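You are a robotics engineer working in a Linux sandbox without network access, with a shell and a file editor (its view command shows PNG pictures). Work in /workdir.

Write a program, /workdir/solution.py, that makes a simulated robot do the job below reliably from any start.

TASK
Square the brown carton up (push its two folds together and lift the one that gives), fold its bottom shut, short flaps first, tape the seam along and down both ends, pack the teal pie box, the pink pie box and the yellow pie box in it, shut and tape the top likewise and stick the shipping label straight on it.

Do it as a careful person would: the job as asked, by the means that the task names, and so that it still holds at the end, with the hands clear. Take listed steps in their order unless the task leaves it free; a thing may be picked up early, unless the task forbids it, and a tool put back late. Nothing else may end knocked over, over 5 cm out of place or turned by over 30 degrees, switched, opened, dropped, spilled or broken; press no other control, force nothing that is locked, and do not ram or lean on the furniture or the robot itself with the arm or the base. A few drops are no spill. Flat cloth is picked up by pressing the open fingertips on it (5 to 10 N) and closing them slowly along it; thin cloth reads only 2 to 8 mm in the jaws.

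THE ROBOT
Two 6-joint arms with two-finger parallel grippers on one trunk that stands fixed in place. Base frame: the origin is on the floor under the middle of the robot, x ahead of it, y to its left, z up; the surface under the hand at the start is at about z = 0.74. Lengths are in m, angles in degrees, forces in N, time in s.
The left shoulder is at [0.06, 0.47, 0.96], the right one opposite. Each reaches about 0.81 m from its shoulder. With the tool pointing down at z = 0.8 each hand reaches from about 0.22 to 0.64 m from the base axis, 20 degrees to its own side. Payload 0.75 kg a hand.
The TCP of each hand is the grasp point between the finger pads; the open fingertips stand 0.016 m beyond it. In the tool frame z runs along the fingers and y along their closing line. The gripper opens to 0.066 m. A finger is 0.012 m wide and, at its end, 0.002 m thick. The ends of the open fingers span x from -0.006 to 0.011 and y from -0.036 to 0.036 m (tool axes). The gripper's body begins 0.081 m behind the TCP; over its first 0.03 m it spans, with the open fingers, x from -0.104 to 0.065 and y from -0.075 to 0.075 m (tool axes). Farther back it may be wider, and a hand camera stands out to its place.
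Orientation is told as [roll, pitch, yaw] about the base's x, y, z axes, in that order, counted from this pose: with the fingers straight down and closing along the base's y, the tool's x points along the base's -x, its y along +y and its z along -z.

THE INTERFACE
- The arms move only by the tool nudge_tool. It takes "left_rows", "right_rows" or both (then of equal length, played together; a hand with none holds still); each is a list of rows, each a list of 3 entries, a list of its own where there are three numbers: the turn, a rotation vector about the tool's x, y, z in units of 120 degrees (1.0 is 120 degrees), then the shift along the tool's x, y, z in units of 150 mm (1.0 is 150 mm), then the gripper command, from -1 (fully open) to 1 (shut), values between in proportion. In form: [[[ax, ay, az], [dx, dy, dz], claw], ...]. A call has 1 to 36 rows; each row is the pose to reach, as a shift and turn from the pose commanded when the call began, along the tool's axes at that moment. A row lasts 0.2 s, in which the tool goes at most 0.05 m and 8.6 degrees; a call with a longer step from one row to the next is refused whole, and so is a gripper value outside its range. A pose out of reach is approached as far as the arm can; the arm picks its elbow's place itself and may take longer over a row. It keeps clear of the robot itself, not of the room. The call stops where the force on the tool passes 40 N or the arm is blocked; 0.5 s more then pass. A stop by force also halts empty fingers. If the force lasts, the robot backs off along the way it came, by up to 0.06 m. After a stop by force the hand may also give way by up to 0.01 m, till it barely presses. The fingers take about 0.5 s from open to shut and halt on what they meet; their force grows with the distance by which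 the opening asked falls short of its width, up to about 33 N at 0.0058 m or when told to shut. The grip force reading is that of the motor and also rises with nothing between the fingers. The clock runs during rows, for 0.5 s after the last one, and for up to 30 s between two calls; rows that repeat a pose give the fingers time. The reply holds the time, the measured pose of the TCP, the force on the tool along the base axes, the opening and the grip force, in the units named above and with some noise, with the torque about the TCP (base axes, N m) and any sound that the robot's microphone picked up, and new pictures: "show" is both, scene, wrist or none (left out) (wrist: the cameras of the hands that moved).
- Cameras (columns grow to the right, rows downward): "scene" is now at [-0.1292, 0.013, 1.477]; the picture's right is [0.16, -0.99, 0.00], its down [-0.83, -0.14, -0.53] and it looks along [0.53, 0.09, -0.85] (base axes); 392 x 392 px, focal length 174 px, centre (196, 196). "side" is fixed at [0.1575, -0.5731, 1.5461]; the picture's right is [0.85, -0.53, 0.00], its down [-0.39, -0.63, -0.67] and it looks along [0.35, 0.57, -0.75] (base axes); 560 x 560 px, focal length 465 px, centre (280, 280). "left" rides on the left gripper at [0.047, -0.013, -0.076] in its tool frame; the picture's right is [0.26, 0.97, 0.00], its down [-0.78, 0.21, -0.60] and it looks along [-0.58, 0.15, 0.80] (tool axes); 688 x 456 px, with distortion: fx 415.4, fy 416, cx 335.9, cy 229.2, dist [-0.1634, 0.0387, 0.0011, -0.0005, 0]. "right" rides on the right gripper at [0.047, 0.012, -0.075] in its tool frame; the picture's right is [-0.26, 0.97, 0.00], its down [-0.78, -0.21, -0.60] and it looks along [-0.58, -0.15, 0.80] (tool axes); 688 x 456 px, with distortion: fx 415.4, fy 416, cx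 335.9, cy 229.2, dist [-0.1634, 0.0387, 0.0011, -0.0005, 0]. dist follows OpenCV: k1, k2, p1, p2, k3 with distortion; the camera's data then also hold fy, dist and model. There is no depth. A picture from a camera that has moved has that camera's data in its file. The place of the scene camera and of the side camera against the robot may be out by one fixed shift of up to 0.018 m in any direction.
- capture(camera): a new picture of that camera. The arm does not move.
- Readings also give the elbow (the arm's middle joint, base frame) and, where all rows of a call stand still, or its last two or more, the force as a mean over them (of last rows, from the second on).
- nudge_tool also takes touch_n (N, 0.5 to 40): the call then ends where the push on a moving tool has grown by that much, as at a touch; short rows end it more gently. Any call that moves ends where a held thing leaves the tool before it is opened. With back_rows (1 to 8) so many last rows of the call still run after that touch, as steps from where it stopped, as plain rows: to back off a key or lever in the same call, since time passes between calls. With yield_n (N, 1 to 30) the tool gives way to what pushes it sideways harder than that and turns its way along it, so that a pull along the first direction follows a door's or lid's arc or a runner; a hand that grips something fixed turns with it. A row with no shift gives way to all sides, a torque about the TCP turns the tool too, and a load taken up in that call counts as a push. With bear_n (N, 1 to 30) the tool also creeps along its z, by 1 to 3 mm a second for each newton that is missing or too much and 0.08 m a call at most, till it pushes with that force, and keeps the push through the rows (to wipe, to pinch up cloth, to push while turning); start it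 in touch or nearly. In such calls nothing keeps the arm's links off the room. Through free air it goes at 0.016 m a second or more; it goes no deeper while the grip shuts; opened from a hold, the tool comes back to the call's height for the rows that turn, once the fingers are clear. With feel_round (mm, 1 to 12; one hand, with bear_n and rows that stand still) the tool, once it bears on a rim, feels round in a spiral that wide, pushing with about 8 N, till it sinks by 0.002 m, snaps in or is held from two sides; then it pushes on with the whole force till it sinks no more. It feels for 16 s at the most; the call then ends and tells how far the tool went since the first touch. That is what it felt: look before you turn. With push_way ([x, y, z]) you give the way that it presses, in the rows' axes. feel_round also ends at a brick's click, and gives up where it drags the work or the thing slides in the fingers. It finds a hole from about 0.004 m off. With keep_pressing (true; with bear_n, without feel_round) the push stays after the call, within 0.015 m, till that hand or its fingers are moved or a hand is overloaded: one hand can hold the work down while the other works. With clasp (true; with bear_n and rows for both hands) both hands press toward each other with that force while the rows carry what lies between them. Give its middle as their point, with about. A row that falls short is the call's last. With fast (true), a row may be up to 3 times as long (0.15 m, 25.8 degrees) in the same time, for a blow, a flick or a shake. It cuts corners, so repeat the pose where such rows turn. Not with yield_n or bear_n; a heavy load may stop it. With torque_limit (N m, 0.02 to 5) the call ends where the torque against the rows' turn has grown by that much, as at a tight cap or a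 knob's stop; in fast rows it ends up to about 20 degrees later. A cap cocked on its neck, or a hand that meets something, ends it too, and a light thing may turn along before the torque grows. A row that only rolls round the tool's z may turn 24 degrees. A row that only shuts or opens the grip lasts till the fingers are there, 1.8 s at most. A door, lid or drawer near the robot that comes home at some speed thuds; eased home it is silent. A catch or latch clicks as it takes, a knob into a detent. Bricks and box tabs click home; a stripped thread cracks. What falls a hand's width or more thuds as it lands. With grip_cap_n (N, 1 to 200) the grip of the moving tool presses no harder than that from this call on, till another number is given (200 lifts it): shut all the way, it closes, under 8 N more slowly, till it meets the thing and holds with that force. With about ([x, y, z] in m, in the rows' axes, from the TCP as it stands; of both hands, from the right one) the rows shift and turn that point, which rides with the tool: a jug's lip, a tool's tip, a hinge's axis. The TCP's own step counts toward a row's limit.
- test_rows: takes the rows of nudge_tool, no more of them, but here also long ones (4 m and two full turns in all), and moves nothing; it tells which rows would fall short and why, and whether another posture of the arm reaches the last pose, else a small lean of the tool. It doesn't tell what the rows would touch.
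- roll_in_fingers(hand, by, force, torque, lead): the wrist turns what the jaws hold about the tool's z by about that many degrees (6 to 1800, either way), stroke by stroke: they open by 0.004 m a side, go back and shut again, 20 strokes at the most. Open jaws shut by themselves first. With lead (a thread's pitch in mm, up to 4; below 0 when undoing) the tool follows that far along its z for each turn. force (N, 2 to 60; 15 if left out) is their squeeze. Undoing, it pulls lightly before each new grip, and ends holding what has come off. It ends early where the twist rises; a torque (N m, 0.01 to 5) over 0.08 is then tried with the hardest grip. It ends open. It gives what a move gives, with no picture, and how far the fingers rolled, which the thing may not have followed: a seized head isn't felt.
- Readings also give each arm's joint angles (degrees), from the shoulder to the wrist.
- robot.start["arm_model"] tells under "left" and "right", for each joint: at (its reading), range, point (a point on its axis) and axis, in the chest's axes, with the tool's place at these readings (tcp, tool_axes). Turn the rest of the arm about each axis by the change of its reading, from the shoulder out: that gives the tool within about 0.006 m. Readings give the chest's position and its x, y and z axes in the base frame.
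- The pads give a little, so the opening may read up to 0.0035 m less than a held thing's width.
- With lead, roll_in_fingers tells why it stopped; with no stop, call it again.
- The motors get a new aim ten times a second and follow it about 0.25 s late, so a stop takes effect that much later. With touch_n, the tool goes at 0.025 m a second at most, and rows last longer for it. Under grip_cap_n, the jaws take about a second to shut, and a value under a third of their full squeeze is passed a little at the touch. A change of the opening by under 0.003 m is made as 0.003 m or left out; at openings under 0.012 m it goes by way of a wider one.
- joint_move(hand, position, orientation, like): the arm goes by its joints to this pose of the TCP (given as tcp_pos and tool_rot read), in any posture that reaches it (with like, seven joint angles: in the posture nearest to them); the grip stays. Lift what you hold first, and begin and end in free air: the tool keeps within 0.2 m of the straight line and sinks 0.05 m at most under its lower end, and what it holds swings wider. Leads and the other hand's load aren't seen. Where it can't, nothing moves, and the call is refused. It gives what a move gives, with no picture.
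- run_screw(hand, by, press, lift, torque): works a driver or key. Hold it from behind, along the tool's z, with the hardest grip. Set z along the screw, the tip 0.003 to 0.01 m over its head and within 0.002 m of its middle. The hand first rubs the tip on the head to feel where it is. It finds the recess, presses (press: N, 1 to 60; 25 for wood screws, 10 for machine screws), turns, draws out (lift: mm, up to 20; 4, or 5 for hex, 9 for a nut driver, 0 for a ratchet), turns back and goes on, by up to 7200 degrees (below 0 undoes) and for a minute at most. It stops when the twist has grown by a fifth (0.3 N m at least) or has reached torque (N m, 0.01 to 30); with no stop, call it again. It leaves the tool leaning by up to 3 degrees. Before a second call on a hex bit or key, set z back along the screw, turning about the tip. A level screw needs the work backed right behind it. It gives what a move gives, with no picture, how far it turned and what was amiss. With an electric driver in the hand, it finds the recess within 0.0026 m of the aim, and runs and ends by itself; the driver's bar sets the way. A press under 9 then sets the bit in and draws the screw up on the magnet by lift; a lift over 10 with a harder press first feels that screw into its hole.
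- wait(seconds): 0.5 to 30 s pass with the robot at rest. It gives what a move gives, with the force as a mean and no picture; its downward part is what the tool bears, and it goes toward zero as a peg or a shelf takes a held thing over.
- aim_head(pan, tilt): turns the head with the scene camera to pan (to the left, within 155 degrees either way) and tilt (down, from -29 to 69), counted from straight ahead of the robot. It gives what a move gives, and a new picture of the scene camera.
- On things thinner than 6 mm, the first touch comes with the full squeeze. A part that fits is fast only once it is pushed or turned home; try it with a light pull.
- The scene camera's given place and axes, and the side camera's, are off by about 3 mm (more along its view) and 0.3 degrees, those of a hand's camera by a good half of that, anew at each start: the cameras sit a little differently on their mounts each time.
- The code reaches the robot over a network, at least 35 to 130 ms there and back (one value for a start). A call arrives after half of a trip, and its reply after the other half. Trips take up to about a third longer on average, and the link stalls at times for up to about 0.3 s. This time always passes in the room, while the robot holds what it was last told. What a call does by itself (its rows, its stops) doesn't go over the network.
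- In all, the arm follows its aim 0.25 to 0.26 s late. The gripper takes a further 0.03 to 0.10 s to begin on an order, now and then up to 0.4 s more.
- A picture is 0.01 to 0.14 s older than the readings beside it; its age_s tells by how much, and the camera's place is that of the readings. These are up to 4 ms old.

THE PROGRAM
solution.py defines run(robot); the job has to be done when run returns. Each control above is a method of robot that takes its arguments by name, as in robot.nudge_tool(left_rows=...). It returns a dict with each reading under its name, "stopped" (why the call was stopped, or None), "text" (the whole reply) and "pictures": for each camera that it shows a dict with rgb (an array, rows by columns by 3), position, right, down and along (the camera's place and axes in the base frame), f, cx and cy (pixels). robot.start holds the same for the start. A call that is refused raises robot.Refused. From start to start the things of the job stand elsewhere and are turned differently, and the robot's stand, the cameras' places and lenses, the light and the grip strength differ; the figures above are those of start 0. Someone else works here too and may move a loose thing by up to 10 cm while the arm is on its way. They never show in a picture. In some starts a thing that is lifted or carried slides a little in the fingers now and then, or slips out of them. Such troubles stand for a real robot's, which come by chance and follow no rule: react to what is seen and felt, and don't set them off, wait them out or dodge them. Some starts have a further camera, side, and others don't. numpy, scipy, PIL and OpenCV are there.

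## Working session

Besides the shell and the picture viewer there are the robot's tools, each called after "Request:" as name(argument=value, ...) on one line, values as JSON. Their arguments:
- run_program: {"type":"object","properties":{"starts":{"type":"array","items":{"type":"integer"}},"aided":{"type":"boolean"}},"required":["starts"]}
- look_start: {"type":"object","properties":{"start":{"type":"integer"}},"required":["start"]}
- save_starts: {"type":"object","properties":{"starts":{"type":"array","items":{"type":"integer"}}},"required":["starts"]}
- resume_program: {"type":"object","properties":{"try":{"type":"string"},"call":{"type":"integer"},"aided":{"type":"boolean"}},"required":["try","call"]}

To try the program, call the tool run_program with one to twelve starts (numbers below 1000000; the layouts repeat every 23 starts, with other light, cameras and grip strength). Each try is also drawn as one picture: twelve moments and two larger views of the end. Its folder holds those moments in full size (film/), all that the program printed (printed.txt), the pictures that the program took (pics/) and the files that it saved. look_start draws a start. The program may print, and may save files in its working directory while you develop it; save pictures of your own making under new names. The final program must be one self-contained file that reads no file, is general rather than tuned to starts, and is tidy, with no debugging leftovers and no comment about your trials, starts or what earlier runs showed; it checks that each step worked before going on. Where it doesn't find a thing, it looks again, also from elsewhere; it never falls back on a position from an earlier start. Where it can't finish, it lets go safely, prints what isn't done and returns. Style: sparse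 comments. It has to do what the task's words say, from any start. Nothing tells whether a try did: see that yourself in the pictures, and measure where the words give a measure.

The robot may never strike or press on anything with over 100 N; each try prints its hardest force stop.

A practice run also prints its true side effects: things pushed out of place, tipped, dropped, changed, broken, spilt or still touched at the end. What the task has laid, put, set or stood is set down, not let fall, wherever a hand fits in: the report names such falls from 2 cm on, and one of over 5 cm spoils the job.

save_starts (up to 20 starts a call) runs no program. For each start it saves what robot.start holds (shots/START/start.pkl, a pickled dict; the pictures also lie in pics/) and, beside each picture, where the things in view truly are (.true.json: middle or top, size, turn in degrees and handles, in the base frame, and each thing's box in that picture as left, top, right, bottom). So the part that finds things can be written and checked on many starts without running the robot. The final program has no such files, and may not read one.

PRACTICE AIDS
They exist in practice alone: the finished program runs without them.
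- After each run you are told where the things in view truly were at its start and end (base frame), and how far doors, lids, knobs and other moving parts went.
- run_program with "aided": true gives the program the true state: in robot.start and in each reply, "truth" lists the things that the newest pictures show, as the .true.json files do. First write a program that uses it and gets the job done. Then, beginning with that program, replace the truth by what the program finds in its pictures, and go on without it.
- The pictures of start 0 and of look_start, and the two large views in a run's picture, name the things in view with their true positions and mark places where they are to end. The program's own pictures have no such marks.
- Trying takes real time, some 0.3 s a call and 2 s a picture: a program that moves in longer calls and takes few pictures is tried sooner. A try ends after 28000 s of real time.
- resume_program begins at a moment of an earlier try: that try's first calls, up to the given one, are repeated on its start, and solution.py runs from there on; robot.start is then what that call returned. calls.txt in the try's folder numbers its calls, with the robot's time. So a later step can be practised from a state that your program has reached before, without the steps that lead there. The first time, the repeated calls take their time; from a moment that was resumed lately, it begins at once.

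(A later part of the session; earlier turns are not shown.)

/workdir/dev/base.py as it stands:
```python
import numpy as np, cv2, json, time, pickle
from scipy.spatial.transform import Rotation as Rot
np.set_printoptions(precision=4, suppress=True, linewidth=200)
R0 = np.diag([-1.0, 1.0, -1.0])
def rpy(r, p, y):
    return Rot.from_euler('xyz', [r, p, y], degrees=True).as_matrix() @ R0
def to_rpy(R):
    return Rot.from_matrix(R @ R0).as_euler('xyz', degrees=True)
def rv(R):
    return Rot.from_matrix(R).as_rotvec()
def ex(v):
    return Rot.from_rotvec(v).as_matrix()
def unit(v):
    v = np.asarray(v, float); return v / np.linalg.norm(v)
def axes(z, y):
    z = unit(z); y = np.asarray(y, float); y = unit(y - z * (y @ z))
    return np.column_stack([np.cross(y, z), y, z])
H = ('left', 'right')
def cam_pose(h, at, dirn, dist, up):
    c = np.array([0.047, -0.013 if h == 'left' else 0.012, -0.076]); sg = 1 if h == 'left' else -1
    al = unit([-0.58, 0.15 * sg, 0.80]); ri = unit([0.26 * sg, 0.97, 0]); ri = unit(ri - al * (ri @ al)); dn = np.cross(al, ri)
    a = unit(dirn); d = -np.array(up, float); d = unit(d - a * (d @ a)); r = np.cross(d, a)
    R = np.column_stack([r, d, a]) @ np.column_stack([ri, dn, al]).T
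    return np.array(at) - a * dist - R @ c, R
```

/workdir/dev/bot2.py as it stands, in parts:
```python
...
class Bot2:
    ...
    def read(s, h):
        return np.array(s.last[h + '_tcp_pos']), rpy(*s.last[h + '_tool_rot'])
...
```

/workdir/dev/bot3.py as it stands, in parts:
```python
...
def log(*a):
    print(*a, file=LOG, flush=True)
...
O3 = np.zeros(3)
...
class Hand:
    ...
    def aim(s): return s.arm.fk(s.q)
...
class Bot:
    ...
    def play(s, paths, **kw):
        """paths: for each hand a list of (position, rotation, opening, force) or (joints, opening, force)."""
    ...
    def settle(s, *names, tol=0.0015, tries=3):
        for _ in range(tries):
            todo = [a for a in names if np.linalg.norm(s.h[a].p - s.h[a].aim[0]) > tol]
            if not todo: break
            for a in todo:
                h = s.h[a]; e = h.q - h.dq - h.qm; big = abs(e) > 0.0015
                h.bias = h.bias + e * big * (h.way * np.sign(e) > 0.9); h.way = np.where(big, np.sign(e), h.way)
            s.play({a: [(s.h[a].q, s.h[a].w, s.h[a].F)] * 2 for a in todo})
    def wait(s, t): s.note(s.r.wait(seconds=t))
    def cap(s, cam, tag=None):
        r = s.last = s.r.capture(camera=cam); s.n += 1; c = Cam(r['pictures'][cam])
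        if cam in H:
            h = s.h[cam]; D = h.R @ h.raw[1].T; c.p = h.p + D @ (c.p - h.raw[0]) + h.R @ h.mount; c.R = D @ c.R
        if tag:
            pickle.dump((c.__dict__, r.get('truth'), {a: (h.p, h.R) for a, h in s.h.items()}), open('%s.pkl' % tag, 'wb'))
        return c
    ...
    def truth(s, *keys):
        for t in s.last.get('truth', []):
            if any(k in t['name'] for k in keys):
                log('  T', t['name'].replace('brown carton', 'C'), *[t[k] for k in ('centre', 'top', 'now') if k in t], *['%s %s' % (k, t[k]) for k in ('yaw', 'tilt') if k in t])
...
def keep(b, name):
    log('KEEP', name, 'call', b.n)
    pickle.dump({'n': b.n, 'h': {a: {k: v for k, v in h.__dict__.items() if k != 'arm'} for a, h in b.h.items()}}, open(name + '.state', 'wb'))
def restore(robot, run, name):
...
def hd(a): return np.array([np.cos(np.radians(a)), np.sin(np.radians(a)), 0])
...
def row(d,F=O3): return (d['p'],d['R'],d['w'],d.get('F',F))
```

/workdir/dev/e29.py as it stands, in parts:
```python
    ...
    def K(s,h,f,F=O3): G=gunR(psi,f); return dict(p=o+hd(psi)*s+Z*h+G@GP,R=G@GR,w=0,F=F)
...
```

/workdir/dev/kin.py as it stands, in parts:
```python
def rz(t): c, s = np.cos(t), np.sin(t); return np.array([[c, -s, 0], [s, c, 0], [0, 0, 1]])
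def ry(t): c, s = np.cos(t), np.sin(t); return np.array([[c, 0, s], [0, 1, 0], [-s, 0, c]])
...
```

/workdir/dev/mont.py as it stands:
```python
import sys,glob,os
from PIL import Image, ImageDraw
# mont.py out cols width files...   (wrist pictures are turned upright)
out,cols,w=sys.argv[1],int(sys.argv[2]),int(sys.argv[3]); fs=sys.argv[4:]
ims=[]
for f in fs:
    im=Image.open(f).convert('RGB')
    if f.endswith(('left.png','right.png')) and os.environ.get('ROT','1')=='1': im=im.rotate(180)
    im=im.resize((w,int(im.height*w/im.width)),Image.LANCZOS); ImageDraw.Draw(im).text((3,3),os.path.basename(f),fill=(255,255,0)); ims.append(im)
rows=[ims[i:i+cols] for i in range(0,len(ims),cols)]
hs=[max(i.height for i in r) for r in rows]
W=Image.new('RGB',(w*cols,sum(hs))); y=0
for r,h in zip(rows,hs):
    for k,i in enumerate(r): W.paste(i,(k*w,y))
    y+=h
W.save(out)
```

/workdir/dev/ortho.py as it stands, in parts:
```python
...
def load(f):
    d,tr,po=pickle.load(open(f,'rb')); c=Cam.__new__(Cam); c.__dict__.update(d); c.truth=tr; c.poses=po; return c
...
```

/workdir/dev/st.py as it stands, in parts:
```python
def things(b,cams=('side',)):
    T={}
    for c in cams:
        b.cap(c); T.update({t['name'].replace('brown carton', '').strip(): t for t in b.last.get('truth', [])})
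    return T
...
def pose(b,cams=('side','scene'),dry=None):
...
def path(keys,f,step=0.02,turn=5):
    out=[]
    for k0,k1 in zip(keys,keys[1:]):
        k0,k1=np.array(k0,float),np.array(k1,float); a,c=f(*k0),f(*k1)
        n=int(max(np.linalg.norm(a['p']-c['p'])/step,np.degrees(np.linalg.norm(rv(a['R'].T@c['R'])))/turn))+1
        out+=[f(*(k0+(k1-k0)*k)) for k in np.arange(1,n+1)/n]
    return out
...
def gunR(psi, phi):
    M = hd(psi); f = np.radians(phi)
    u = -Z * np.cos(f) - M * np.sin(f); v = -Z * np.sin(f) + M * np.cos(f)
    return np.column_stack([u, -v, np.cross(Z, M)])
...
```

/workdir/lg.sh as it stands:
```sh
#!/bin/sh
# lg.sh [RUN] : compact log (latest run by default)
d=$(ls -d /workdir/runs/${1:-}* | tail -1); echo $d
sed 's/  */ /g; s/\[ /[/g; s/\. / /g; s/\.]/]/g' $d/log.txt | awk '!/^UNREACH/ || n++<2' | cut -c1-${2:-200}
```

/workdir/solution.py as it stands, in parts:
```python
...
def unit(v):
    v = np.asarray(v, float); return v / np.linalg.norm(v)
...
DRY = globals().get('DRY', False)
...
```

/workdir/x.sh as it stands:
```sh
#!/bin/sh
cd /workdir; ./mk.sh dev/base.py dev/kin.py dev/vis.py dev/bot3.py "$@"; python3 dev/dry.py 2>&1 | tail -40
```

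Request:
resume_program(try="038_start22", call=170, aided=true)

```text
start 22: the program ran to its end; ended at 225 s after 17 calls; force stops 0; side effects: order carton back bottom is still touched; order carton front bottom is still touched; order gun is still touched; picture: runs/040_start22/film.png
truly, at the start (base frame, m): brown carton middle [0.465, -0.065, 0.742], turned -90.0 degrees; pie box middle [0.43, 0.125, 0.762], turned 0.0 degrees; brown carton inside top [0.42, -0.065, 0.818], turned -90.0 degrees; pie box middle [0.43, 0.205, 0.762], turned 0.0 degrees; pie box middle [0.43, 0.285, 0.762], turned 0.0 degrees; shipping label middle [0.62, 0.16, 0.815], turned -90.0 degrees; order tray middle [0.43, 0.205, 0.745], turned -90.0 degrees; brown carton left bottom flap middle [0.38, -0.035, 0.748], turned to 0.0 degrees (shut 90.0, open 0.0); brown carton front bottom flap middle [0.376, -0.065, 0.742], turned to 0.0 degrees (shut 90.0, open 0.0); brown carton back bottom flap middle [0.376, -0.215, 0.751], turned to 0.0 degrees (shut 90.0, open 0.0); brown carton left wall middle [0.465, -0.035, 0.748], turned to 2.0 degrees (shut 90.0, open 0.0); brown carton right bottom flap middle [0.38, -0.245, 0.744], turned to -0.0 degrees (shut 90.0, open 0.0); brown carton back wall middle [0.465, -0.215, 0.751], turned to 178.0 degrees (shut 90.0, open 0.0); brown carton right wall middle [0.465, -0.245, 0.744], turned to 2.0 degrees (shut 90.0, open 0.0); label feeder middle [0.646, 0.16, 0.777], turned -90.0 degrees; brown carton left top flap middle [0.55, -0.035, 0.748], turned to 0.0 degrees (shut 90.0, open 0.0)
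truly, at the end (base frame, m): brown carton middle [0.341, -0.191, 0.866], turned -32.0 degrees; pie box middle [0.43, 0.125, 0.762], turned 0.0 degrees; brown carton inside top [0.382, -0.126, 0.911], turned -32.0 degrees; pie box middle [0.43, 0.205, 0.762], turned 0.0 degrees; pie box middle [0.43, 0.285, 0.762], turned 0.0 degrees; shipping label middle [0.62, 0.16, 0.815], turned -90.0 degrees; brown carton left bottom flap middle [0.326, -0.092, 0.913], turned to 90.0 degrees (shut 90.0, open 0.0); brown carton back bottom flap middle [0.408, -0.097, 0.917], turned to 90.3 degrees (shut 90.0, open 0.0); brown carton front bottom flap middle [0.361, -0.159, 0.917], turned to 90.3 degrees (shut 90.0, open 0.0); brown carton left wall middle [0.294, -0.071, 0.866], turned to 87.4 degrees (shut 90.0, open 0.0); red tape gun middle [0.587, -0.239, 1.02], turned 135.0 degrees; brown carton back wall middle [0.428, -0.064, 0.866], turned to 92.6 degrees (shut 90.0, open 0.0); brown carton right bottom flap middle [0.444, -0.163, 0.913], turned to 90.0 degrees (shut 90.0, open 0.0); brown carton left top flap middle [0.294, -0.071, 0.781], turned to 0.0 degrees (shut 90.0, open 0.0); brown carton right wall middle [0.475, -0.185, 0.866], turned to 87.4 degrees (shut 90.0, open 0.0); brown carton front top flap middle [0.341, -0.191, 0.778], turned to 0.6 degrees (shut 90.0, open 0.0)
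truly, parts that move: brown carton left bottom flap turns from 90 (shut) to 0 (open) degrees: 0 at the start, 0 to 90.3 on the way, 90 at the end; brown carton front bottom flap turns from 90 (shut) to 0 (open) degrees: 0 at the start, 0 to 90.3 on the way, 90.3 at the end; brown carton back bottom flap turns from 90 (shut) to 0 (open) degrees: 0 at the start, 0 to 90.3 on the way, 90.3 at the end; brown carton left wall turns from 90 (shut) to 0 (open) degrees: 2 at the start, 2 to 87.4 on the way, 87.4 at the end; brown carton right bottom flap turns from 90 (shut) to 0 (open) degrees: -0 at the start, -0 to 90 on the way, 90 at the end; brown carton back wall turns from 90 (shut) to 0 (open) degrees: 178 at the start, 92.6 to 178 on the way, 92.6 at the end; brown carton right wall turns from 90 (shut) to 0 (open) degrees: 2 at the start, 2 to 87.4 on the way, 87.4 at the end; brown carton left top flap turns from 90 (shut) to 0 (open) degrees: 0 at the start, 0 to 0 on the way, 0 at the end
```

```bash
cd /workdir; ./lg.sh; d=$(ls -d runs/* | tail -1); python3 dev/mont.py /tmp/m.png 4 450 $(ls $d/pics/*.png | tail -4)
```

```text
/workdir/runs/040_start22
['brown carton', 'pie box', 'brown carton inside', 'pie box', 'pie box', 'shipping label', 'brown carton left bottom flap', 'brown carton back bottom flap', 'brown carton front bottom flap', 'brown ca
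hub [[543.9 -448.1]
 [71 70.9]] handle [[416.5 -468.9]
 [20.3 134.5]] 87.2
gun [0.644 -0.5136 0.773 ] -2.920885514446617
at c178 r p [0.458 -0.472 0.772] dp [2 -0.7 1.1] dq [-0.2 -0 -0.2 0 -0.2 -0.4] F [6 1 -5] w 0.0449 q [7 23 128 -70 16 -102]
grip c179 r p [0.459 -0.47 0.775] dp [3.3 1.1 4 ] dq [0 -0.5 -0.1 -1 -0.2 1.3] F [5 1 -1] w 0.0223
lift c180 r p [0.458 -0.475 0.996] dp [2.3 -3.7 5.3] dq [0.1 -0.4 -0.1 -1.9 -0.4 1.3] F [2 -0 -10] w 0.0217 q [7 -6 114 -21 49 -159]
 T red tape gun [0.505, -0.472, 0.946] yaw -13.0 tilt 38
pre c184 r p [0.577 -0.246 1.088] dp [-1 0.7 0.1] dq [0 -0.2 0.4 0.2 -0.1 0.2] F [21 6 3] w 0.0217 q [13 33 41 29 89 -35]
 T red tape gun [0.587, -0.238, 1.02] yaw 135.0 tilt 92
 T red tape gun [0.587, -0.238, 1.02] yaw 135.0 tilt 92
 T red tape gun [0.587, -0.239, 1.02] yaw 135.0 tilt 92
KEEP G call 187
```

View /tmp/m.png

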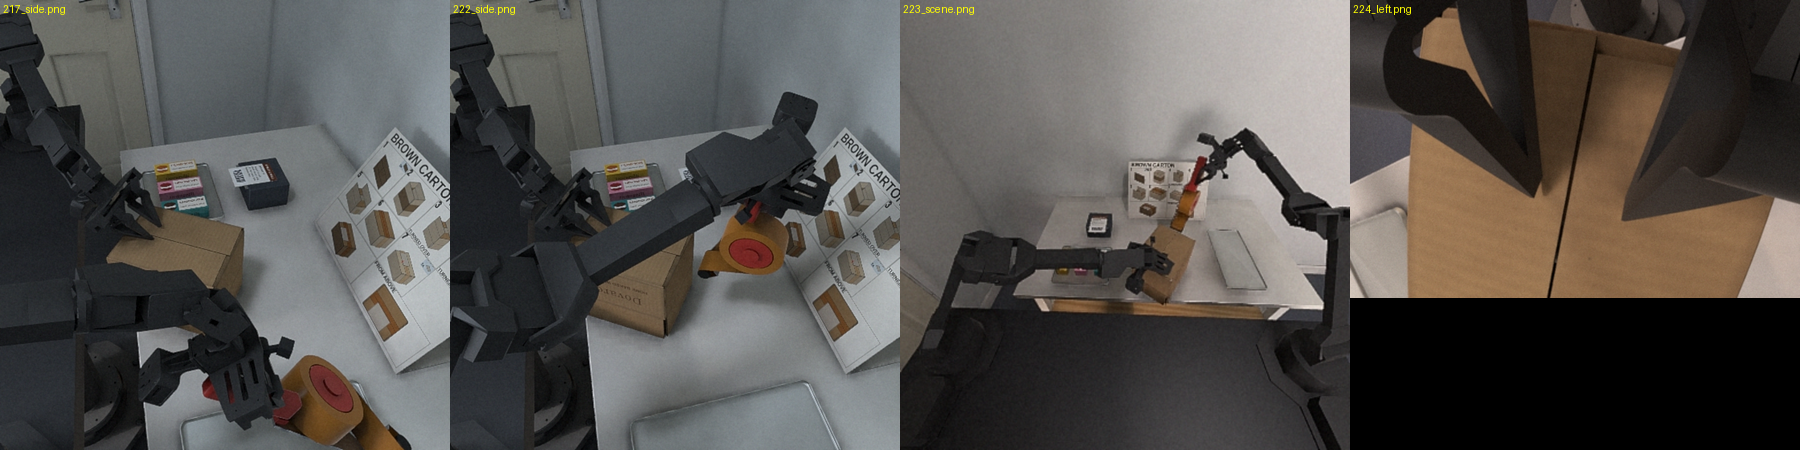

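```bash
cd /workdir; cat > /tmp/p.py <<'E'
import os; os.chdir('/tmp/dry'); DRY=True
exec(open('/workdir/solution.py').read())
for n in ('l1','l2'):
    c,T,Hs=pickle.load(open('/workdir/runs/040_start22/%s.pkl'%n,'rb')); t=[t for t in T if 'tape' in t['name']][0]; print(t); p,R=Hs['right']
    c,k=np.array(t['centre']),np.array(t['handles'][0]); w=-R[:,1]; u=unit(c-k-w*((c-k)@w)); G=np.column_stack([u,w,np.cross(u,w)]); o=c+G@[0.1425,-0.05,0]
    GR,GP=G.T@R,G.T@(p-o); print('roller',o.round(4),'GP',GP.round(4),'pitch',np.degrees(np.arcsin(GR[0,2])).round(1),'wchk',round((c-k)@w,4),len(T),'U',G[:,2])
E
python3 /tmp/p.py
```

```text
{'name': 'red tape gun', 'centre': [0.505, -0.472, 0.946], 'size': [0.307, 0.125, 0.058], 'yaw': -13.0, 'tilt': 38, 'foot_top_z': [0.822, 1.07], 'handles': [[0.429, -0.472, 1.003]]}
roller [ 0.6164 -0.5465  0.8763] GP [-0.2081  0.0333  0.0117] pitch 62.1 wchk 0.0174 16 U [0.5935 0.1468 0.7913]
{'name': 'red tape gun', 'centre': [0.587, -0.238, 1.02], 'size': [0.307, 0.125, 0.058], 'yaw': 135.0, 'tilt': 92, 'foot_top_z': [0.857, 1.183], 'handles': [[0.585, -0.241, 1.115]]}
roller [ 0.5269 -0.1934  0.8888] GP [-0.2092  0.034   0.0098] pitch 62.1 wchk 0.0171 16 U [-0.5414 -0.8399 -0.0379]
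```

```bash
cd /workdir
cat >> dev/st.py <<'E'
GR,GP=rpy(0,-62.1,0)@rz(np.pi),np.array([-0.2087,0.0337,0.0107])
def roller(b,o,psi,tag):
    h=b.R; G=h.R@GR.T; d=h.p-G@GP-o; log(tag,'c%d'%b.n,'s,off,h',(np.array([d@hd(psi),d@hd(psi-90),d[2]])*1000).round(1),'phi',np.degrees(np.arctan2(-G[:,0]@hd(psi),-G[2,0])).round(1),'F',np.round([h.force@hd(psi),h.force@hd(psi-90),h.force[2]]),'L',b.L.force.round())
def rolled(o,psi,s,h,f,Fs=0,Fd=0):
    G=gunR(psi,f); return dict(p=o+hd(psi)*s+Z*h+G@GP,R=G@GR,w=0,F=hd(psi)*Fs-Z*Fd)
E
cat > dev/e30.py <<'E'
def run(robot):
    b = restore(robot,40,'G'); o,psi=np.array([0.3845,-0.1277,0.9168]),147.7; K=lambda *a: rolled(o,psi,*a)
    def go(*keys,step=0.008): b.play({'right':[row(d) for d in path(keys,K,step,3)]})
    def see(t): roller(b,o,psi,t); pose(b,('side',)); b.truth('tape'); b.cap('scene')
    b.go(right=K(-0.14,-0.055,-10)); b.settle('right'); roller(b,o,psi,'a')
    go((-0.14,-0.055,-10,0,0),(-0.1204,-0.055,-10,0,0),(-0.1204,-0.055,-10,3,0)); see('wall'); keep(b,'W')
    go((-0.1204,-0.055,-10,3,0),(-0.1204,0.0034,-10,3,0)); see('up')
    go(*[(-0.1084-0.012*np.cos(t),0.0034+0.012*np.sin(t),-10+t*10,3*np.cos(t),5*np.sin(t)) for t in np.linspace(0,np.pi/2,5)],(-0.02,0.0154,20,0,5)); see('top'); keep(b,'T')
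    b.go(left=dict(F=O3,by=Z*0.005)); b.go(left=dict(by=Z*0.03+hd(psi-60)*0.12)); b.cap('left'); see('free')
E
./x.sh dev/st.py dev/e30.py
```

```text
(no output)
```

Request:
resume_program(try="040_start22", call=187, aided=true)

```text
start 22: the program ran to its end; ended at 243 s after 18 calls; force stops 0; side effects: order gun is still touched; picture: runs/041_start22/film.png
truly, at the start (base frame, m): brown carton middle [0.465, -0.065, 0.742], turned -90.0 degrees; pie box middle [0.43, 0.125, 0.762], turned 0.0 degrees; brown carton inside top [0.42, -0.065, 0.818], turned -90.0 degrees; pie box middle [0.43, 0.205, 0.762], turned 0.0 degrees; pie box middle [0.43, 0.285, 0.762], turned 0.0 degrees; shipping label middle [0.62, 0.16, 0.815], turned -90.0 degrees; order tray middle [0.43, 0.205, 0.745], turned -90.0 degrees; brown carton left bottom flap middle [0.38, -0.035, 0.748], turned to 0.0 degrees (shut 90.0, open 0.0); brown carton front bottom flap middle [0.376, -0.065, 0.742], turned to 0.0 degrees (shut 90.0, open 0.0); brown carton back bottom flap middle [0.376, -0.215, 0.751], turned to 0.0 degrees (shut 90.0, open 0.0); brown carton left wall middle [0.465, -0.035, 0.748], turned to 2.0 degrees (shut 90.0, open 0.0); brown carton right bottom flap middle [0.38, -0.245, 0.744], turned to -0.0 degrees (shut 90.0, open 0.0); brown carton back wall middle [0.465, -0.215, 0.751], turned to 178.0 degrees (shut 90.0, open 0.0); brown carton right wall middle [0.465, -0.245, 0.744], turned to 2.0 degrees (shut 90.0, open 0.0); label feeder middle [0.646, 0.16, 0.777], turned -90.0 degrees; brown carton left top flap middle [0.55, -0.035, 0.748], turned to 0.0 degrees (shut 90.0, open 0.0)
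truly, at the end (base frame, m): brown carton middle [0.318, -0.117, 0.866], turned -49.0 degrees; pie box middle [0.43, 0.125, 0.762], turned 0.0 degrees; brown carton inside top [0.375, -0.067, 0.911], turned -49.0 degrees; pie box middle [0.43, 0.205, 0.762], turned 0.0 degrees; pie box middle [0.43, 0.285, 0.762], turned 0.0 degrees; shipping label middle [0.62, 0.16, 0.815], turned -90.0 degrees; brown carton left bottom flap middle [0.331, -0.018, 0.914], turned to 88.7 degrees (shut 90.0, open 0.0); red tape gun middle [0.376, -0.168, 1.092], turned -93.0 degrees; brown carton back bottom flap middle [0.416, -0.039, 0.943], turned to 46.7 degrees (shut 90.0, open 0.0); brown carton left wall middle [0.307, 0.011, 0.866], turned to 87.6 degrees (shut 90.0, open 0.0); brown carton front bottom flap middle [0.341, -0.097, 0.94], turned to 52.9 degrees (shut 90.0, open 0.0); brown carton back wall middle [0.437, -0.021, 0.866], turned to 92.4 degrees (shut 90.0, open 0.0); brown carton right bottom flap middle [0.424, -0.12, 0.914], turned to 88.6 degrees (shut 90.0, open 0.0); brown carton left top flap middle [0.307, 0.011, 0.782], turned to 0.0 degrees (shut 90.0, open 0.0); brown carton right wall middle [0.448, -0.15, 0.866], turned to 87.6 degrees (shut 90.0, open 0.0); brown carton front top flap middle [0.317, -0.118, 0.778], turned to -0.4 degrees (shut 90.0, open 0.0)
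truly, parts that move: brown carton left bottom flap turns from 90 (shut) to 0 (open) degrees: 0 at the start, 0 to 90.3 on the way, 88.7 at the end; brown carton front bottom flap turns from 90 (shut) to 0 (open) degrees: 0 at the start, 0 to 90.3 on the way, 52.9 at the end; brown carton back bottom flap turns from 90 (shut) to 0 (open) degrees: 0 at the start, 0 to 90.3 on the way, 46.7 at the end; brown carton left wall turns from 90 (shut) to 0 (open) degrees: 2 at the start, 2 to 87.6 on the way, 87.6 at the end; brown carton right bottom flap turns from 90 (shut) to 0 (open) degrees: -0 at the start, -0 to 90 on the way, 88.6 at the end; brown carton back wall turns from 90 (shut) to 0 (open) degrees: 178 at the start, 92.4 to 178 on the way, 92.4 at the end; brown carton right wall turns from 90 (shut) to 0 (open) degrees: 2 at the start, 2 to 87.6 on the way, 87.6 at the end; brown carton left top flap turns from 90 (shut) to 0 (open) degrees: 0 at the start, 0 to 0 on the way, 0 at the end
```

```bash
cd /workdir; ./lg.sh; d=$(ls -d runs/* | tail -1); python3 dev/mont.py /tmp/m.png 3 560 $(ls $d/pics/*_side.png | tail -4) $(ls $d/pics/*_left.png | tail -1) $(ls $d/pics/*_scene.png | tail -1)
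```

```text
/workdir/runs/041_start22
a c191 s,off,h [-136.9 -2.6 -54.9] phi -10.7 F [-12 13 1] L [0 -2 32]
wall c192 s,off,h [-103.4 3.9 -55 ] phi -10.2 F [-10 11 -2] L [0 -2 31]
 pose [0.3849 -0.1279 0.8663] a [-0.85 0.53 -0 ] c [0 -0 -1] th 87.0 res 0.0021 bbf=90 fbf=90 lbf=90 rbf=90
 T red tape gun [0.523, -0.251, 1.017] yaw -138.0 tilt 62
KEEP W call 194
up c195 s,off,h [-101 4 1.9] phi -10.5 F [9 -12 -12] L [-0 -3 32]
 pose [0.3849 -0.1279 0.8663] a [-0.85 0.53 -0 ] c [0 -0 -1] th 87.0 res 0.0021 bbf=90 fbf=90 lbf=90 rbf=90
 T red tape gun [0.523, -0.25, 1.073] yaw -139.0 tilt 61
top c198 s,off,h [-22.2 -6.3 1.1] phi 20.0 F [-0 12 -0] L [1 -4 31]
 pose [0.3849 -0.1279 0.8663] a [-0.85 0.53 -0 ] c [0 -0 -1] th 87.0 res 0.0021 bbf=90 fbf=90 lbf=90 rbf=90
 T red tape gun [0.375, -0.167, 1.092] yaw -93.0 tilt 61
KEEP T call 200
free c203 s,off,h [-22.7 -7.1 0.2] phi 20.1 F [-0 11 -1] L [4 -9 -0]
 pose [0.3774 -0.0692 0.8663] a [-0.66 0.75 -0 ] c [-0 -0 -1] th 88.0 res 0.0015 bbf=47 fbf=53 lbf=89 rbf=89
 T red tape gun [0.376, -0.168, 1.092] yaw -93.0 tilt 61
```

View /tmp/m.png

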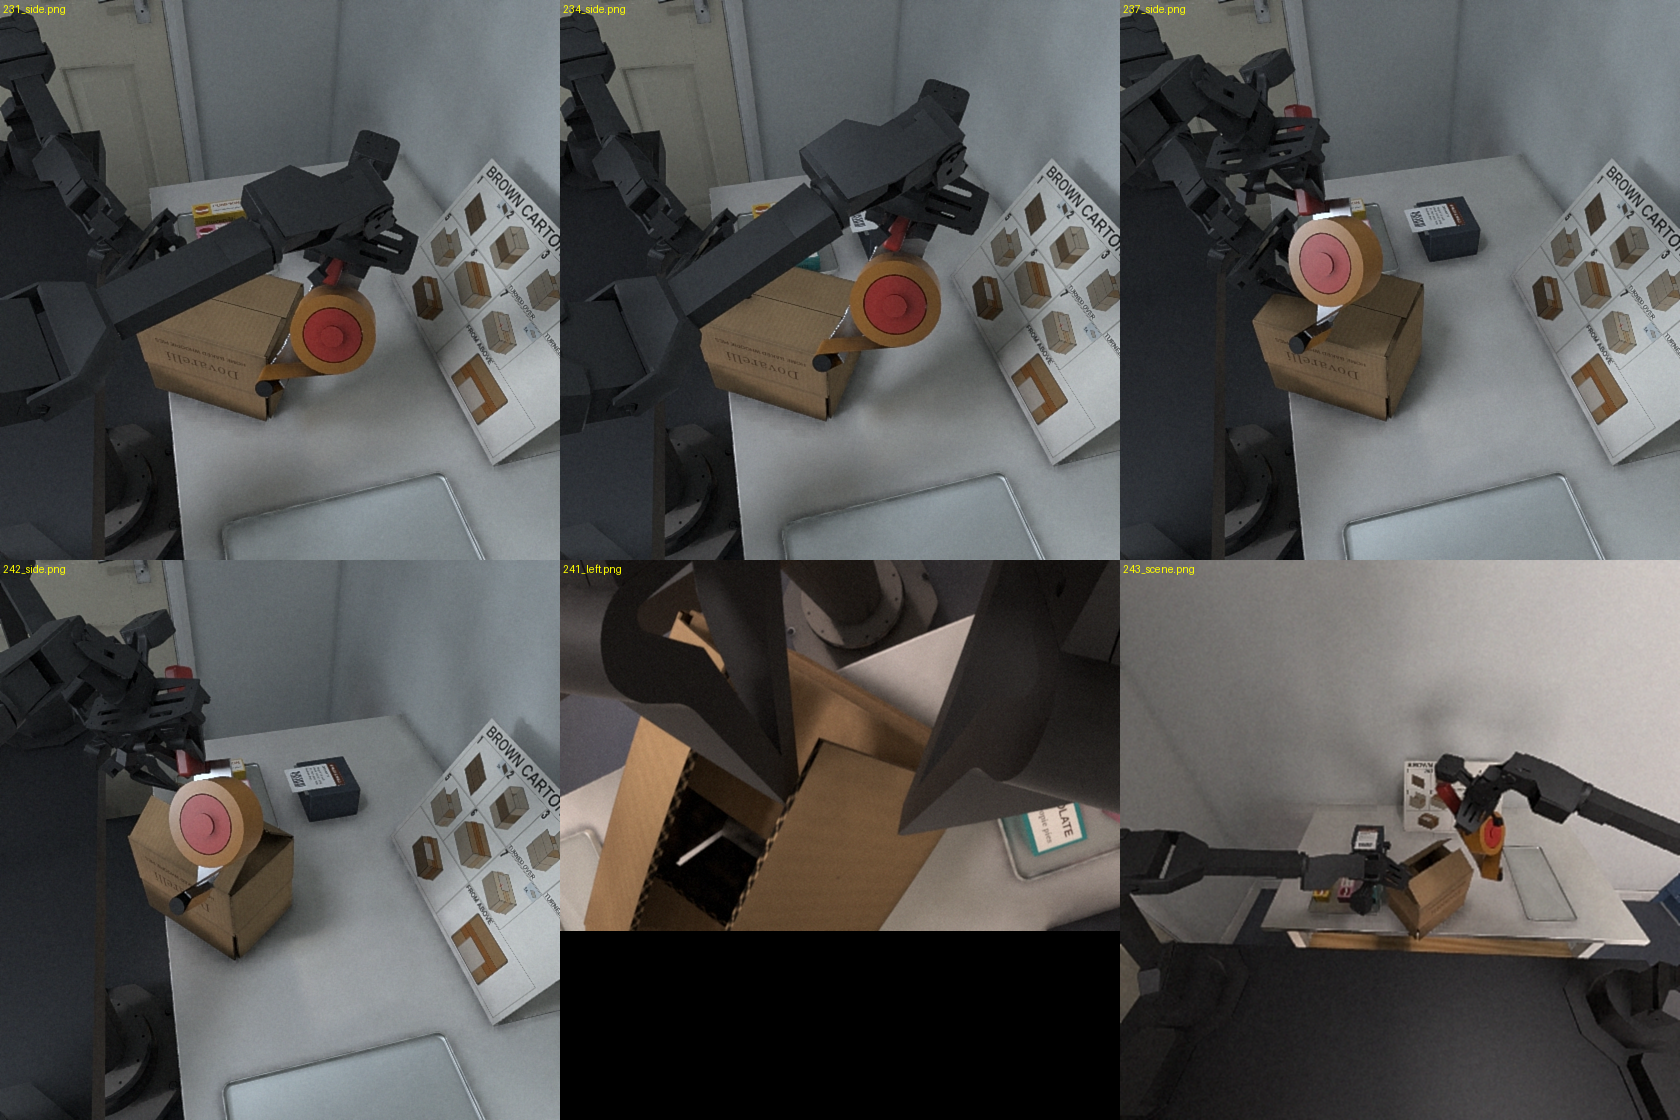

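```bash
cd /workdir; ls runs/041*/film; tail -18 runs/041*/calls.txt | tr '\n' ';'; python3 - <<'E'
import cv2,glob,numpy as np
fs=sorted(glob.glob('/workdir/runs/041_start22/film/*.png'))[:6]
I=[cv2.imread(f) for f in fs]; print(I[0].shape)
cv2.imwrite('/tmp/m.png',np.vstack([np.hstack([cv2.resize(i,(540,int(540*i.shape[0]/i.shape[1]))) for i in I[k:k+3]]) for k in (0,3)]))
E
```

```text
00_202s.png
01_214s.png
02_214s.png
03_225s.png
04_231s.png
05_231s.png
06_233s.png
07_233s.png
08_240s.png
09_243s.png
10_243s.png
11_243s.png
188 226.4 s nudge_tool;189 227.3 s nudge_tool;190 228.3 s nudge_tool;191 229.3 s nudge_tool;192 230.6 s nudge_tool;193 230.7 s capture;194 230.7 s capture;195 232.9 s nudge_tool;196 232.9 s capture;197 233.0 s capture;198 239.6 s nudge_tool;199 239.6 s capture;200 239.7 s capture;201 241.7 s nudge_tool;202 243.0 s nudge_tool;203 243.1 s capture;204 243.1 s capture;205 243.2 s capture;(400, 640, 3)
```

View /tmp/m.png

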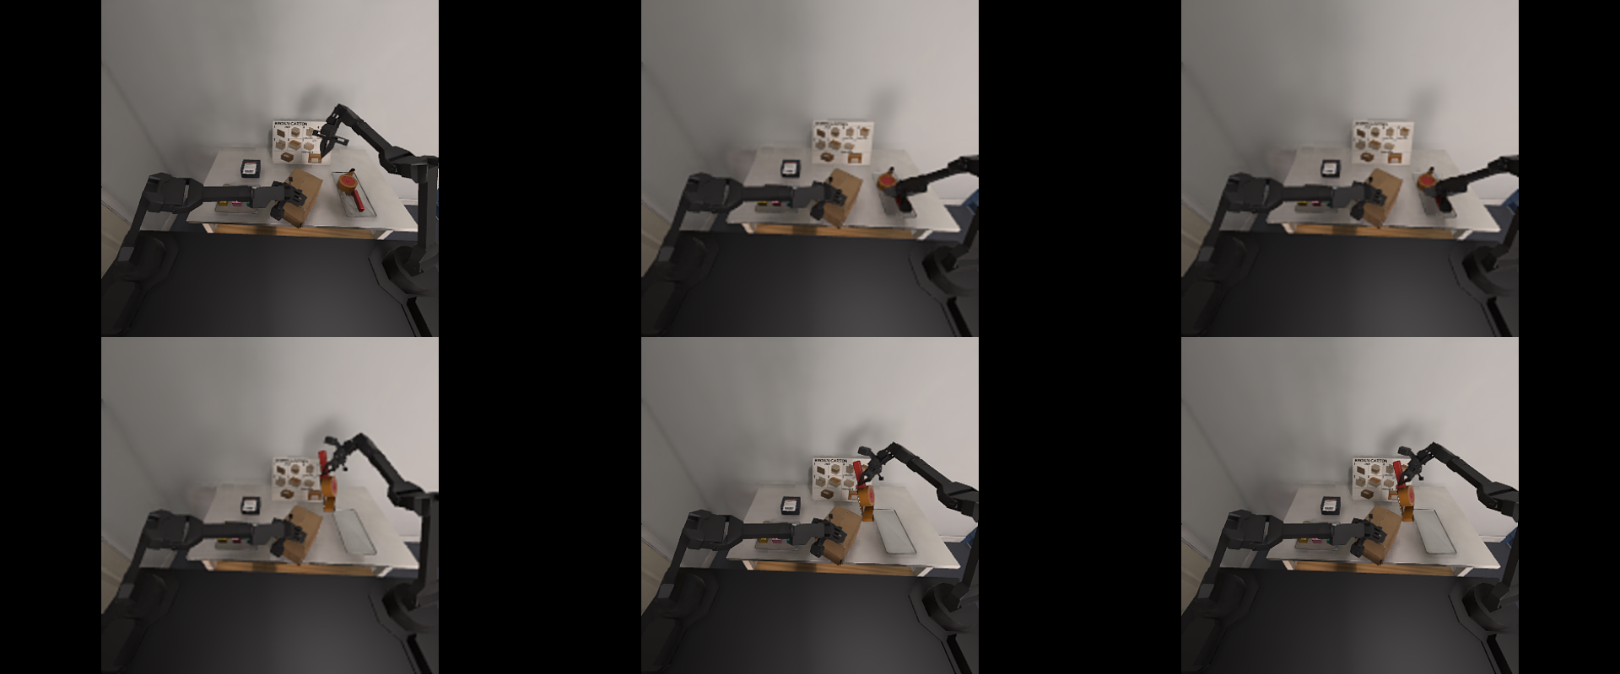

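```bash
cd /workdir
cat > dev/e31.py <<'E'
def run(robot):
    b = restore(robot,40,'G'); o,psi=np.array([0.3845,-0.1277,0.9168]),147.7; K=lambda *a: rolled(o,psi,*a)
    def go(*keys,step=0.008): b.play({'right':[row(d) for d in path(keys,K,step,3)]})
    def see(t): roller(b,o,psi,t); b.cap('side'); b.truth('tape')
    b.go(right=K(-0.15,0.04,10)); b.go(right=K(-0.098,0.035,15)); b.settle('right'); see('a'); keep(b,'over')
    go((-0.098,0.035,15,0,0),(-0.098,0.0154,15,0,0),(-0.098,0.0154,15,0,4)); see('down'); b.wait(1)
    go((-0.098,0.0154,15,0,4),(-0.05,0.0154,15,0,4)); see('roll1')
    go((-0.05,0.0154,15,0,4),(-0.05,0.0154,15,0,8),(0.0,0.0154,15,0,8)); see('roll2'); keep(b,'T')
    go((0.0,0.0154,15,0,8),(0.0,0.0154,15,0,0),(0.0,0.06,15,0,0)); see('lift'); b.cap('scene'); b.cap('left')
E
./x.sh dev/st.py dev/e31.py
```

```text
(no output)
```

Request:
resume_program(try="040_start22", call=187, aided=true)

```text
start 22: the program ran to its end; ended at 240 s after 17 calls; force stops 0; side effects: order carton back bottom is still touched; order carton front bottom is still touched; order gun is still touched; picture: runs/042_start22/film.png
truly, at the start (base frame, m): brown carton middle [0.465, -0.065, 0.742], turned -90.0 degrees; pie box middle [0.43, 0.125, 0.762], turned 0.0 degrees; brown carton inside top [0.42, -0.065, 0.818], turned -90.0 degrees; pie box middle [0.43, 0.205, 0.762], turned 0.0 degrees; pie box middle [0.43, 0.285, 0.762], turned 0.0 degrees; shipping label middle [0.62, 0.16, 0.815], turned -90.0 degrees; order tray middle [0.43, 0.205, 0.745], turned -90.0 degrees; brown carton left bottom flap middle [0.38, -0.035, 0.748], turned to 0.0 degrees (shut 90.0, open 0.0); brown carton front bottom flap middle [0.376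, -0.065, 0.742], turned to 0.0 degrees (shut 90.0, open 0.0); brown carton back bottom flap middle [0.376, -0.215, 0.751], turned to 0.0 degrees (shut 90.0, open 0.0); brown carton left wall middle [0.465, -0.035, 0.748], turned to 2.0 degrees (shut 90.0, open 0.0); brown carton right bottom flap middle [0.38, -0.245, 0.744], turned to -0.0 degrees (shut 90.0, open 0.0); brown carton back wall middle [0.465, -0.215, 0.751], turned to 178.0 degrees (shut 90.0, open 0.0); brown carton right wall middle [0.465, -0.245, 0.744], turned to 2.0 degrees (shut 90.0, open 0.0); label feeder middle [0.646, 0.16, 0.777], turned -90.0 degrees; brown carton left top flap middle [0.55, -0.035, 0.748], turned to 0.0 degrees (shut 90.0, open 0.0)
truly, at the end (base frame, m): brown carton middle [0.341, -0.191, 0.866], turned -32.0 degrees; pie box middle [0.43, 0.125, 0.762], turned 0.0 degrees; brown carton inside top [0.382, -0.126, 0.911], turned -32.0 degrees; pie box middle [0.43, 0.205, 0.762], turned 0.0 degrees; pie box middle [0.43, 0.285, 0.762], turned 0.0 degrees; shipping label middle [0.62, 0.16, 0.815], turned -90.0 degrees; brown carton left bottom flap middle [0.326, -0.092, 0.913], turned to 90.0 degrees (shut 90.0, open 0.0); brown carton back bottom flap middle [0.408, -0.097, 0.917], turned to 90.3 degrees (shut 90.0, open 0.0); brown carton front bottom flap middle [0.361, -0.159, 0.917], turned to 90.3 degrees (shut 90.0, open 0.0); red tape gun middle [0.371, -0.163, 1.147], turned -93.0 degrees; brown carton left wall middle [0.295, -0.071, 0.866], turned to 87.4 degrees (shut 90.0, open 0.0); brown carton back wall middle [0.429, -0.064, 0.866], turned to 92.6 degrees (shut 90.0, open 0.0); brown carton right bottom flap middle [0.444, -0.163, 0.913], turned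 to 90.0 degrees (shut 90.0, open 0.0); brown carton left top flap middle [0.295, -0.071, 0.781], turned to 0.0 degrees (shut 90.0, open 0.0); brown carton right wall middle [0.475, -0.185, 0.866], turned to 87.4 degrees (shut 90.0, open 0.0); brown carton front top flap middle [0.341, -0.191, 0.778], turned to 0.6 degrees (shut 90.0, open 0.0)
truly, parts that move: brown carton left bottom flap turns from 90 (shut) to 0 (open) degrees: 0 at the start, 0 to 90 on the way, 90 at the end; brown carton front bottom flap turns from 90 (shut) to 0 (open) degrees: 0 at the start, 0 to 90.3 on the way, 90.3 at the end; brown carton back bottom flap turns from 90 (shut) to 0 (open) degrees: 0 at the start, 0 to 90.3 on the way, 90.3 at the end; brown carton left wall turns from 90 (shut) to 0 (open) degrees: 2 at the start, 2 to 87.4 on the way, 87.4 at the end; brown carton right bottom flap turns from 90 (shut) to 0 (open) degrees: -0 at the start, -0 to 90 on the way, 90 at the end; brown carton back wall turns from 90 (shut) to 0 (open) degrees: 178 at the start, 92.6 to 178 on the way, 92.6 at the end; brown carton right wall turns from 90 (shut) to 0 (open) degrees: 2 at the start, 2 to 87.4 on the way, 87.4 at the end; brown carton left top flap turns from 90 (shut) to 0 (open) degrees: 0 at the start, 0 to 0 on the way, 0 at the end
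```

```bash
cd /workdir; ./lg.sh; d=$(ls -d runs/* | tail -1); cat > crop.sh <<'E'
#!/bin/sh
# crop.sh cam n x0 y0 x1 y1 cols width : last n pictures of that camera, cropped
d=$(ls -d /workdir/runs/${RUN:-}* | tail -1)
python3 - "$@" $(ls $d/pics/*_$1.png | sort -V | tail -$2) <<'P'
import sys,cv2,numpy as np
a=sys.argv; x0,y0,x1,y1,cols,w=map(int,a[3:9]); I=[]
for f in a[9:]:
    i=cv2.resize(cv2.imread(f)[y0:y1,x0:x1],(w,w*(y1-y0)//(x1-x0)),interpolation=cv2.INTER_CUBIC); cv2.putText(i,f.split('/')[-1][:-4],(3,12),0,0.45,(0,255,255)); I.append(i)
I+=[I[0]*0]*(-len(I)%cols); cv2.imwrite('/tmp/m.png',np.vstack([np.hstack(I[k:k+cols]) for k in range(0,len(I),cols)]))
P
E
chmod +x crop.sh; ./crop.sh side 5 110 170 400 430 5 340
```

```text
/workdir/runs/042_start22
a c192 s,off,h [-102.1 1.5 35.6] phi 15.6 F [-4 12 3] L [0 -4 30]
 T red tape gun [0.456, -0.215, 1.123] yaw -92.0 tilt 67
KEEP over call 193
down c194 s,off,h [-98.4 -5.9 9.1] phi 14.9 F [-2 7 0] L [-0 -3 31]
 T red tape gun [0.452, -0.217, 1.097] yaw -95.0 tilt 66
roll1 c197 s,off,h [-48.7 -6.5 2.2] phi 14.6 F [-3 12 -1] L [0 -3 31]
 T red tape gun [0.413, -0.189, 1.091] yaw -96.0 tilt 65
roll2 c199 s,off,h [3.8 -16.8 -9.9] phi 14.4 F [-1 7 -4] L [1 -3 30]
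 T red tape gun [0.367, -0.164, 1.08] yaw -98.0 tilt 63
KEEP T call 200
lift c201 s,off,h [-1.2 -1.5 58.9] phi 15.3 F [1 -9 -11] L [0 -3 31]
 T red tape gun [0.371, -0.163, 1.147] yaw -93.0 tilt 67
```

View /tmp/m.png

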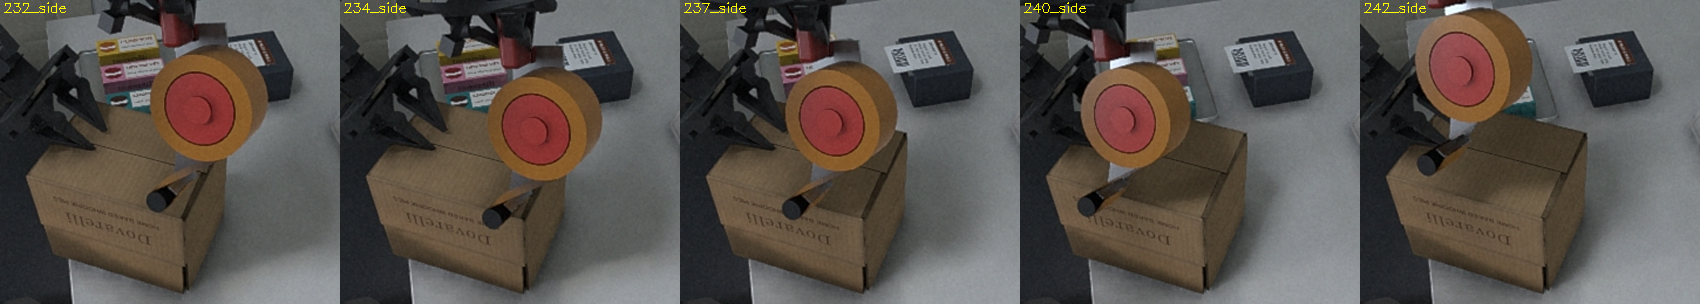

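```bash
cd /workdir; cat >> dev/st.py <<'E'
def inhand(b,tag):
    if DRY: return GR,GP
    h=b.R; T=things(b)
    if 'red tape gun' not in T: T=things(b,('scene',))
    if 'red tape gun' not in T: log(tag,'no gun'); return GR,GP
    t=T['red tape gun']; c,k=np.array(t['centre']),np.array(t['handles'][0]); w=-h.R[:,1]; u=unit(c-k-w*((c-k)@w)); G=np.column_stack([u,w,np.cross(u,w)]); o=c+G@[0.1425,-0.05,0]
    A,B=G.T@h.R,G.T@(h.p-o); log(tag,'c%d'%b.n,'GP',(B*1000).round(1),'pitch',np.degrees(np.arctan2(A[0,2],-A[2,2])).round(1),'wchk',round((c-k)@w*1000,1),'tilt',t['tilt'],'w',h.width)
    return A,B
E
cat > dev/e32.py <<'E'
def run(robot):
    b = restore(robot,40,'G'); inhand(b,'0')
    for t in (1,3): b.wait(t); inhand(b,'wait')
    b.go(right=dict(by=[0,0,0.02]),step=0.003); inhand(b,'slow')
    b.go(right=dict(by=[-0.05,-0.12,0.03]),step=0.01); inhand(b,'moved')
    for d in (15,15,15,-15,-15,-15,-15,-15,15,15):
        R=b.R.aim[1]; b.go(right=dict(R=R@ry(np.radians(-d))),turn=2,hold=3); inhand(b,'turn %d'%d)
E
./x.sh dev/st.py dev/e32.py
```

```text
run c198 R=b.R.aim[1]; b.go(right=dict( | rstraight -0 rlim -135
run c199 R=b.R.aim[1]; b.go(right=dict( | rlim -8 rstraight 217
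```

Request:
resume_program(try="040_start22", call=187, aided=true)

```text
start 22: the program crashed; ended at 256 s after 23 calls; force stops 0; side effects: order carton back bottom is still touched; order carton front bottom is still touched; order gun is still touched; picture: runs/043_start22/film.png
truly, at the start (base frame, m): brown carton middle [0.465, -0.065, 0.742], turned -90.0 degrees; pie box middle [0.43, 0.125, 0.762], turned 0.0 degrees; brown carton inside top [0.42, -0.065, 0.818], turned -90.0 degrees; pie box middle [0.43, 0.205, 0.762], turned 0.0 degrees; pie box middle [0.43, 0.285, 0.762], turned 0.0 degrees; shipping label middle [0.62, 0.16, 0.815], turned -90.0 degrees; order tray middle [0.43, 0.205, 0.745], turned -90.0 degrees; brown carton left bottom flap middle [0.38, -0.035, 0.748], turned to 0.0 degrees (shut 90.0, open 0.0); brown carton front bottom flap middle [0.376, -0.065, 0.742], turned to 0.0 degrees (shut 90.0, open 0.0); brown carton back bottom flap middle [0.376, -0.215, 0.751], turned to 0.0 degrees (shut 90.0, open 0.0); brown carton left wall middle [0.465, -0.035, 0.748], turned to 2.0 degrees (shut 90.0, open 0.0); brown carton right bottom flap middle [0.38, -0.245, 0.744], turned to -0.0 degrees (shut 90.0, open 0.0); brown carton back wall middle [0.465, -0.215, 0.751], turned to 178.0 degrees (shut 90.0, open 0.0); brown carton right wall middle [0.465, -0.245, 0.744], turned to 2.0 degrees (shut 90.0, open 0.0); label feeder middle [0.646, 0.16, 0.777], turned -90.0 degrees; brown carton left top flap middle [0.55, -0.035, 0.748], turned to 0.0 degrees (shut 90.0, open 0.0)
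truly, at the end (base frame, m): brown carton middle [0.341, -0.191, 0.866], turned -32.0 degrees; pie box middle [0.43, 0.125, 0.762], turned 0.0 degrees; brown carton inside top [0.382, -0.126, 0.911], turned -32.0 degrees; pie box middle [0.43, 0.205, 0.762], turned 0.0 degrees; pie box middle [0.43, 0.285, 0.762], turned 0.0 degrees; shipping label middle [0.62, 0.16, 0.815], turned -90.0 degrees; brown carton left bottom flap middle [0.326, -0.092, 0.913], turned to 90.0 degrees (shut 90.0, open 0.0); brown carton back bottom flap middle [0.408, -0.097, 0.917], turned to 90.3 degrees (shut 90.0, open 0.0); brown carton front bottom flap middle [0.361, -0.159, 0.917], turned to 90.3 degrees (shut 90.0, open 0.0); red tape gun middle [0.516, -0.405, 1.098], turned -134.0 degrees; brown carton left wall middle [0.295, -0.071, 0.866], turned to 87.4 degrees (shut 90.0, open 0.0); brown carton back wall middle [0.429, -0.064, 0.866], turned to 92.6 degrees (shut 90.0, open 0.0); brown carton right bottom flap middle [0.444, -0.163, 0.913], turned to 90.0 degrees (shut 90.0, open 0.0); brown carton left top flap middle [0.295, -0.071, 0.781], turned to 0.0 degrees (shut 90.0, open 0.0); brown carton right wall middle [0.475, -0.185, 0.866], turned to 87.4 degrees (shut 90.0, open 0.0); brown carton front top flap middle [0.341, -0.191, 0.778], turned to 0.5 degrees (shut 90.0, open 0.0)
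truly, parts that move: brown carton left bottom flap turns from 90 (shut) to 0 (open) degrees: 0 at the start, 0 to 90 on the way, 90 at the end; brown carton front bottom flap turns from 90 (shut) to 0 (open) degrees: 0 at the start, 0 to 90.3 on the way, 90.3 at the end; brown carton back bottom flap turns from 90 (shut) to 0 (open) degrees: 0 at the start, 0 to 90.3 on the way, 90.3 at the end; brown carton left wall turns from 90 (shut) to 0 (open) degrees: 2 at the start, 2 to 87.4 on the way, 87.4 at the end; brown carton right bottom flap turns from 90 (shut) to 0 (open) degrees: -0 at the start, -0 to 90 on the way, 90 at the end; brown carton back wall turns from 90 (shut) to 0 (open) degrees: 178 at the start, 92.6 to 178 on the way, 92.6 at the end; brown carton right wall turns from 90 (shut) to 0 (open) degrees: 2 at the start, 2 to 87.4 on the way, 87.4 at the end; brown carton left top flap turns from 90 (shut) to 0 (open) degrees: 0 at the start, 0 to 0 on the way, 0 at the end
Traceback (most recent call last):
  File "solution.py", line 429, in run
    R=b.R.aim[1]; b.go(right=dict(R=R@ry(np.radians(-d))),turn=2,hold=3); inhand(b,'turn %d'%d)
                  ~~~~^^^^^^^^^^^^^^^^^^^^^^^^^^^^^^^^^^^^^^^^^^^^^^^^^^
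  File "solution.py", line 183, in go
    return s.play({a: [(cp + (p - cp) * k, cR @ ex(w * k), c, f0 + (f1 - f0) * k) for k in ks] for a, (cp, cR, p, w, c, f0, f1) in T.items()}, **kw)
           ~~~~~~^^^^^^^^^^^^^^^^^^^^^^^^^^^^^^^^^^^^^^^^^^^^^^^^^^^^^^^^^^^^^^^^^^^^^^^^^^^^^^^^^^^^^^^^^^^^^^^^^^^^^^^^^^^^^^^^^^^^^^^^^^^^^^^^^^^
  File "solution.py", line 144, in play
    if m < -0.3 and not DRY: raise RuntimeError(('UNREACH', name, it[0], m))
                             ^^^^^^^^^^^^^^^^^^^^^^^^^^^^^^^^^^^^^^^^^^^^^^^
RuntimeError: ('UNREACH', 'right', array([ 0.528, -0.367,  1.138]), np.float64(-0.3884163806421215))
```

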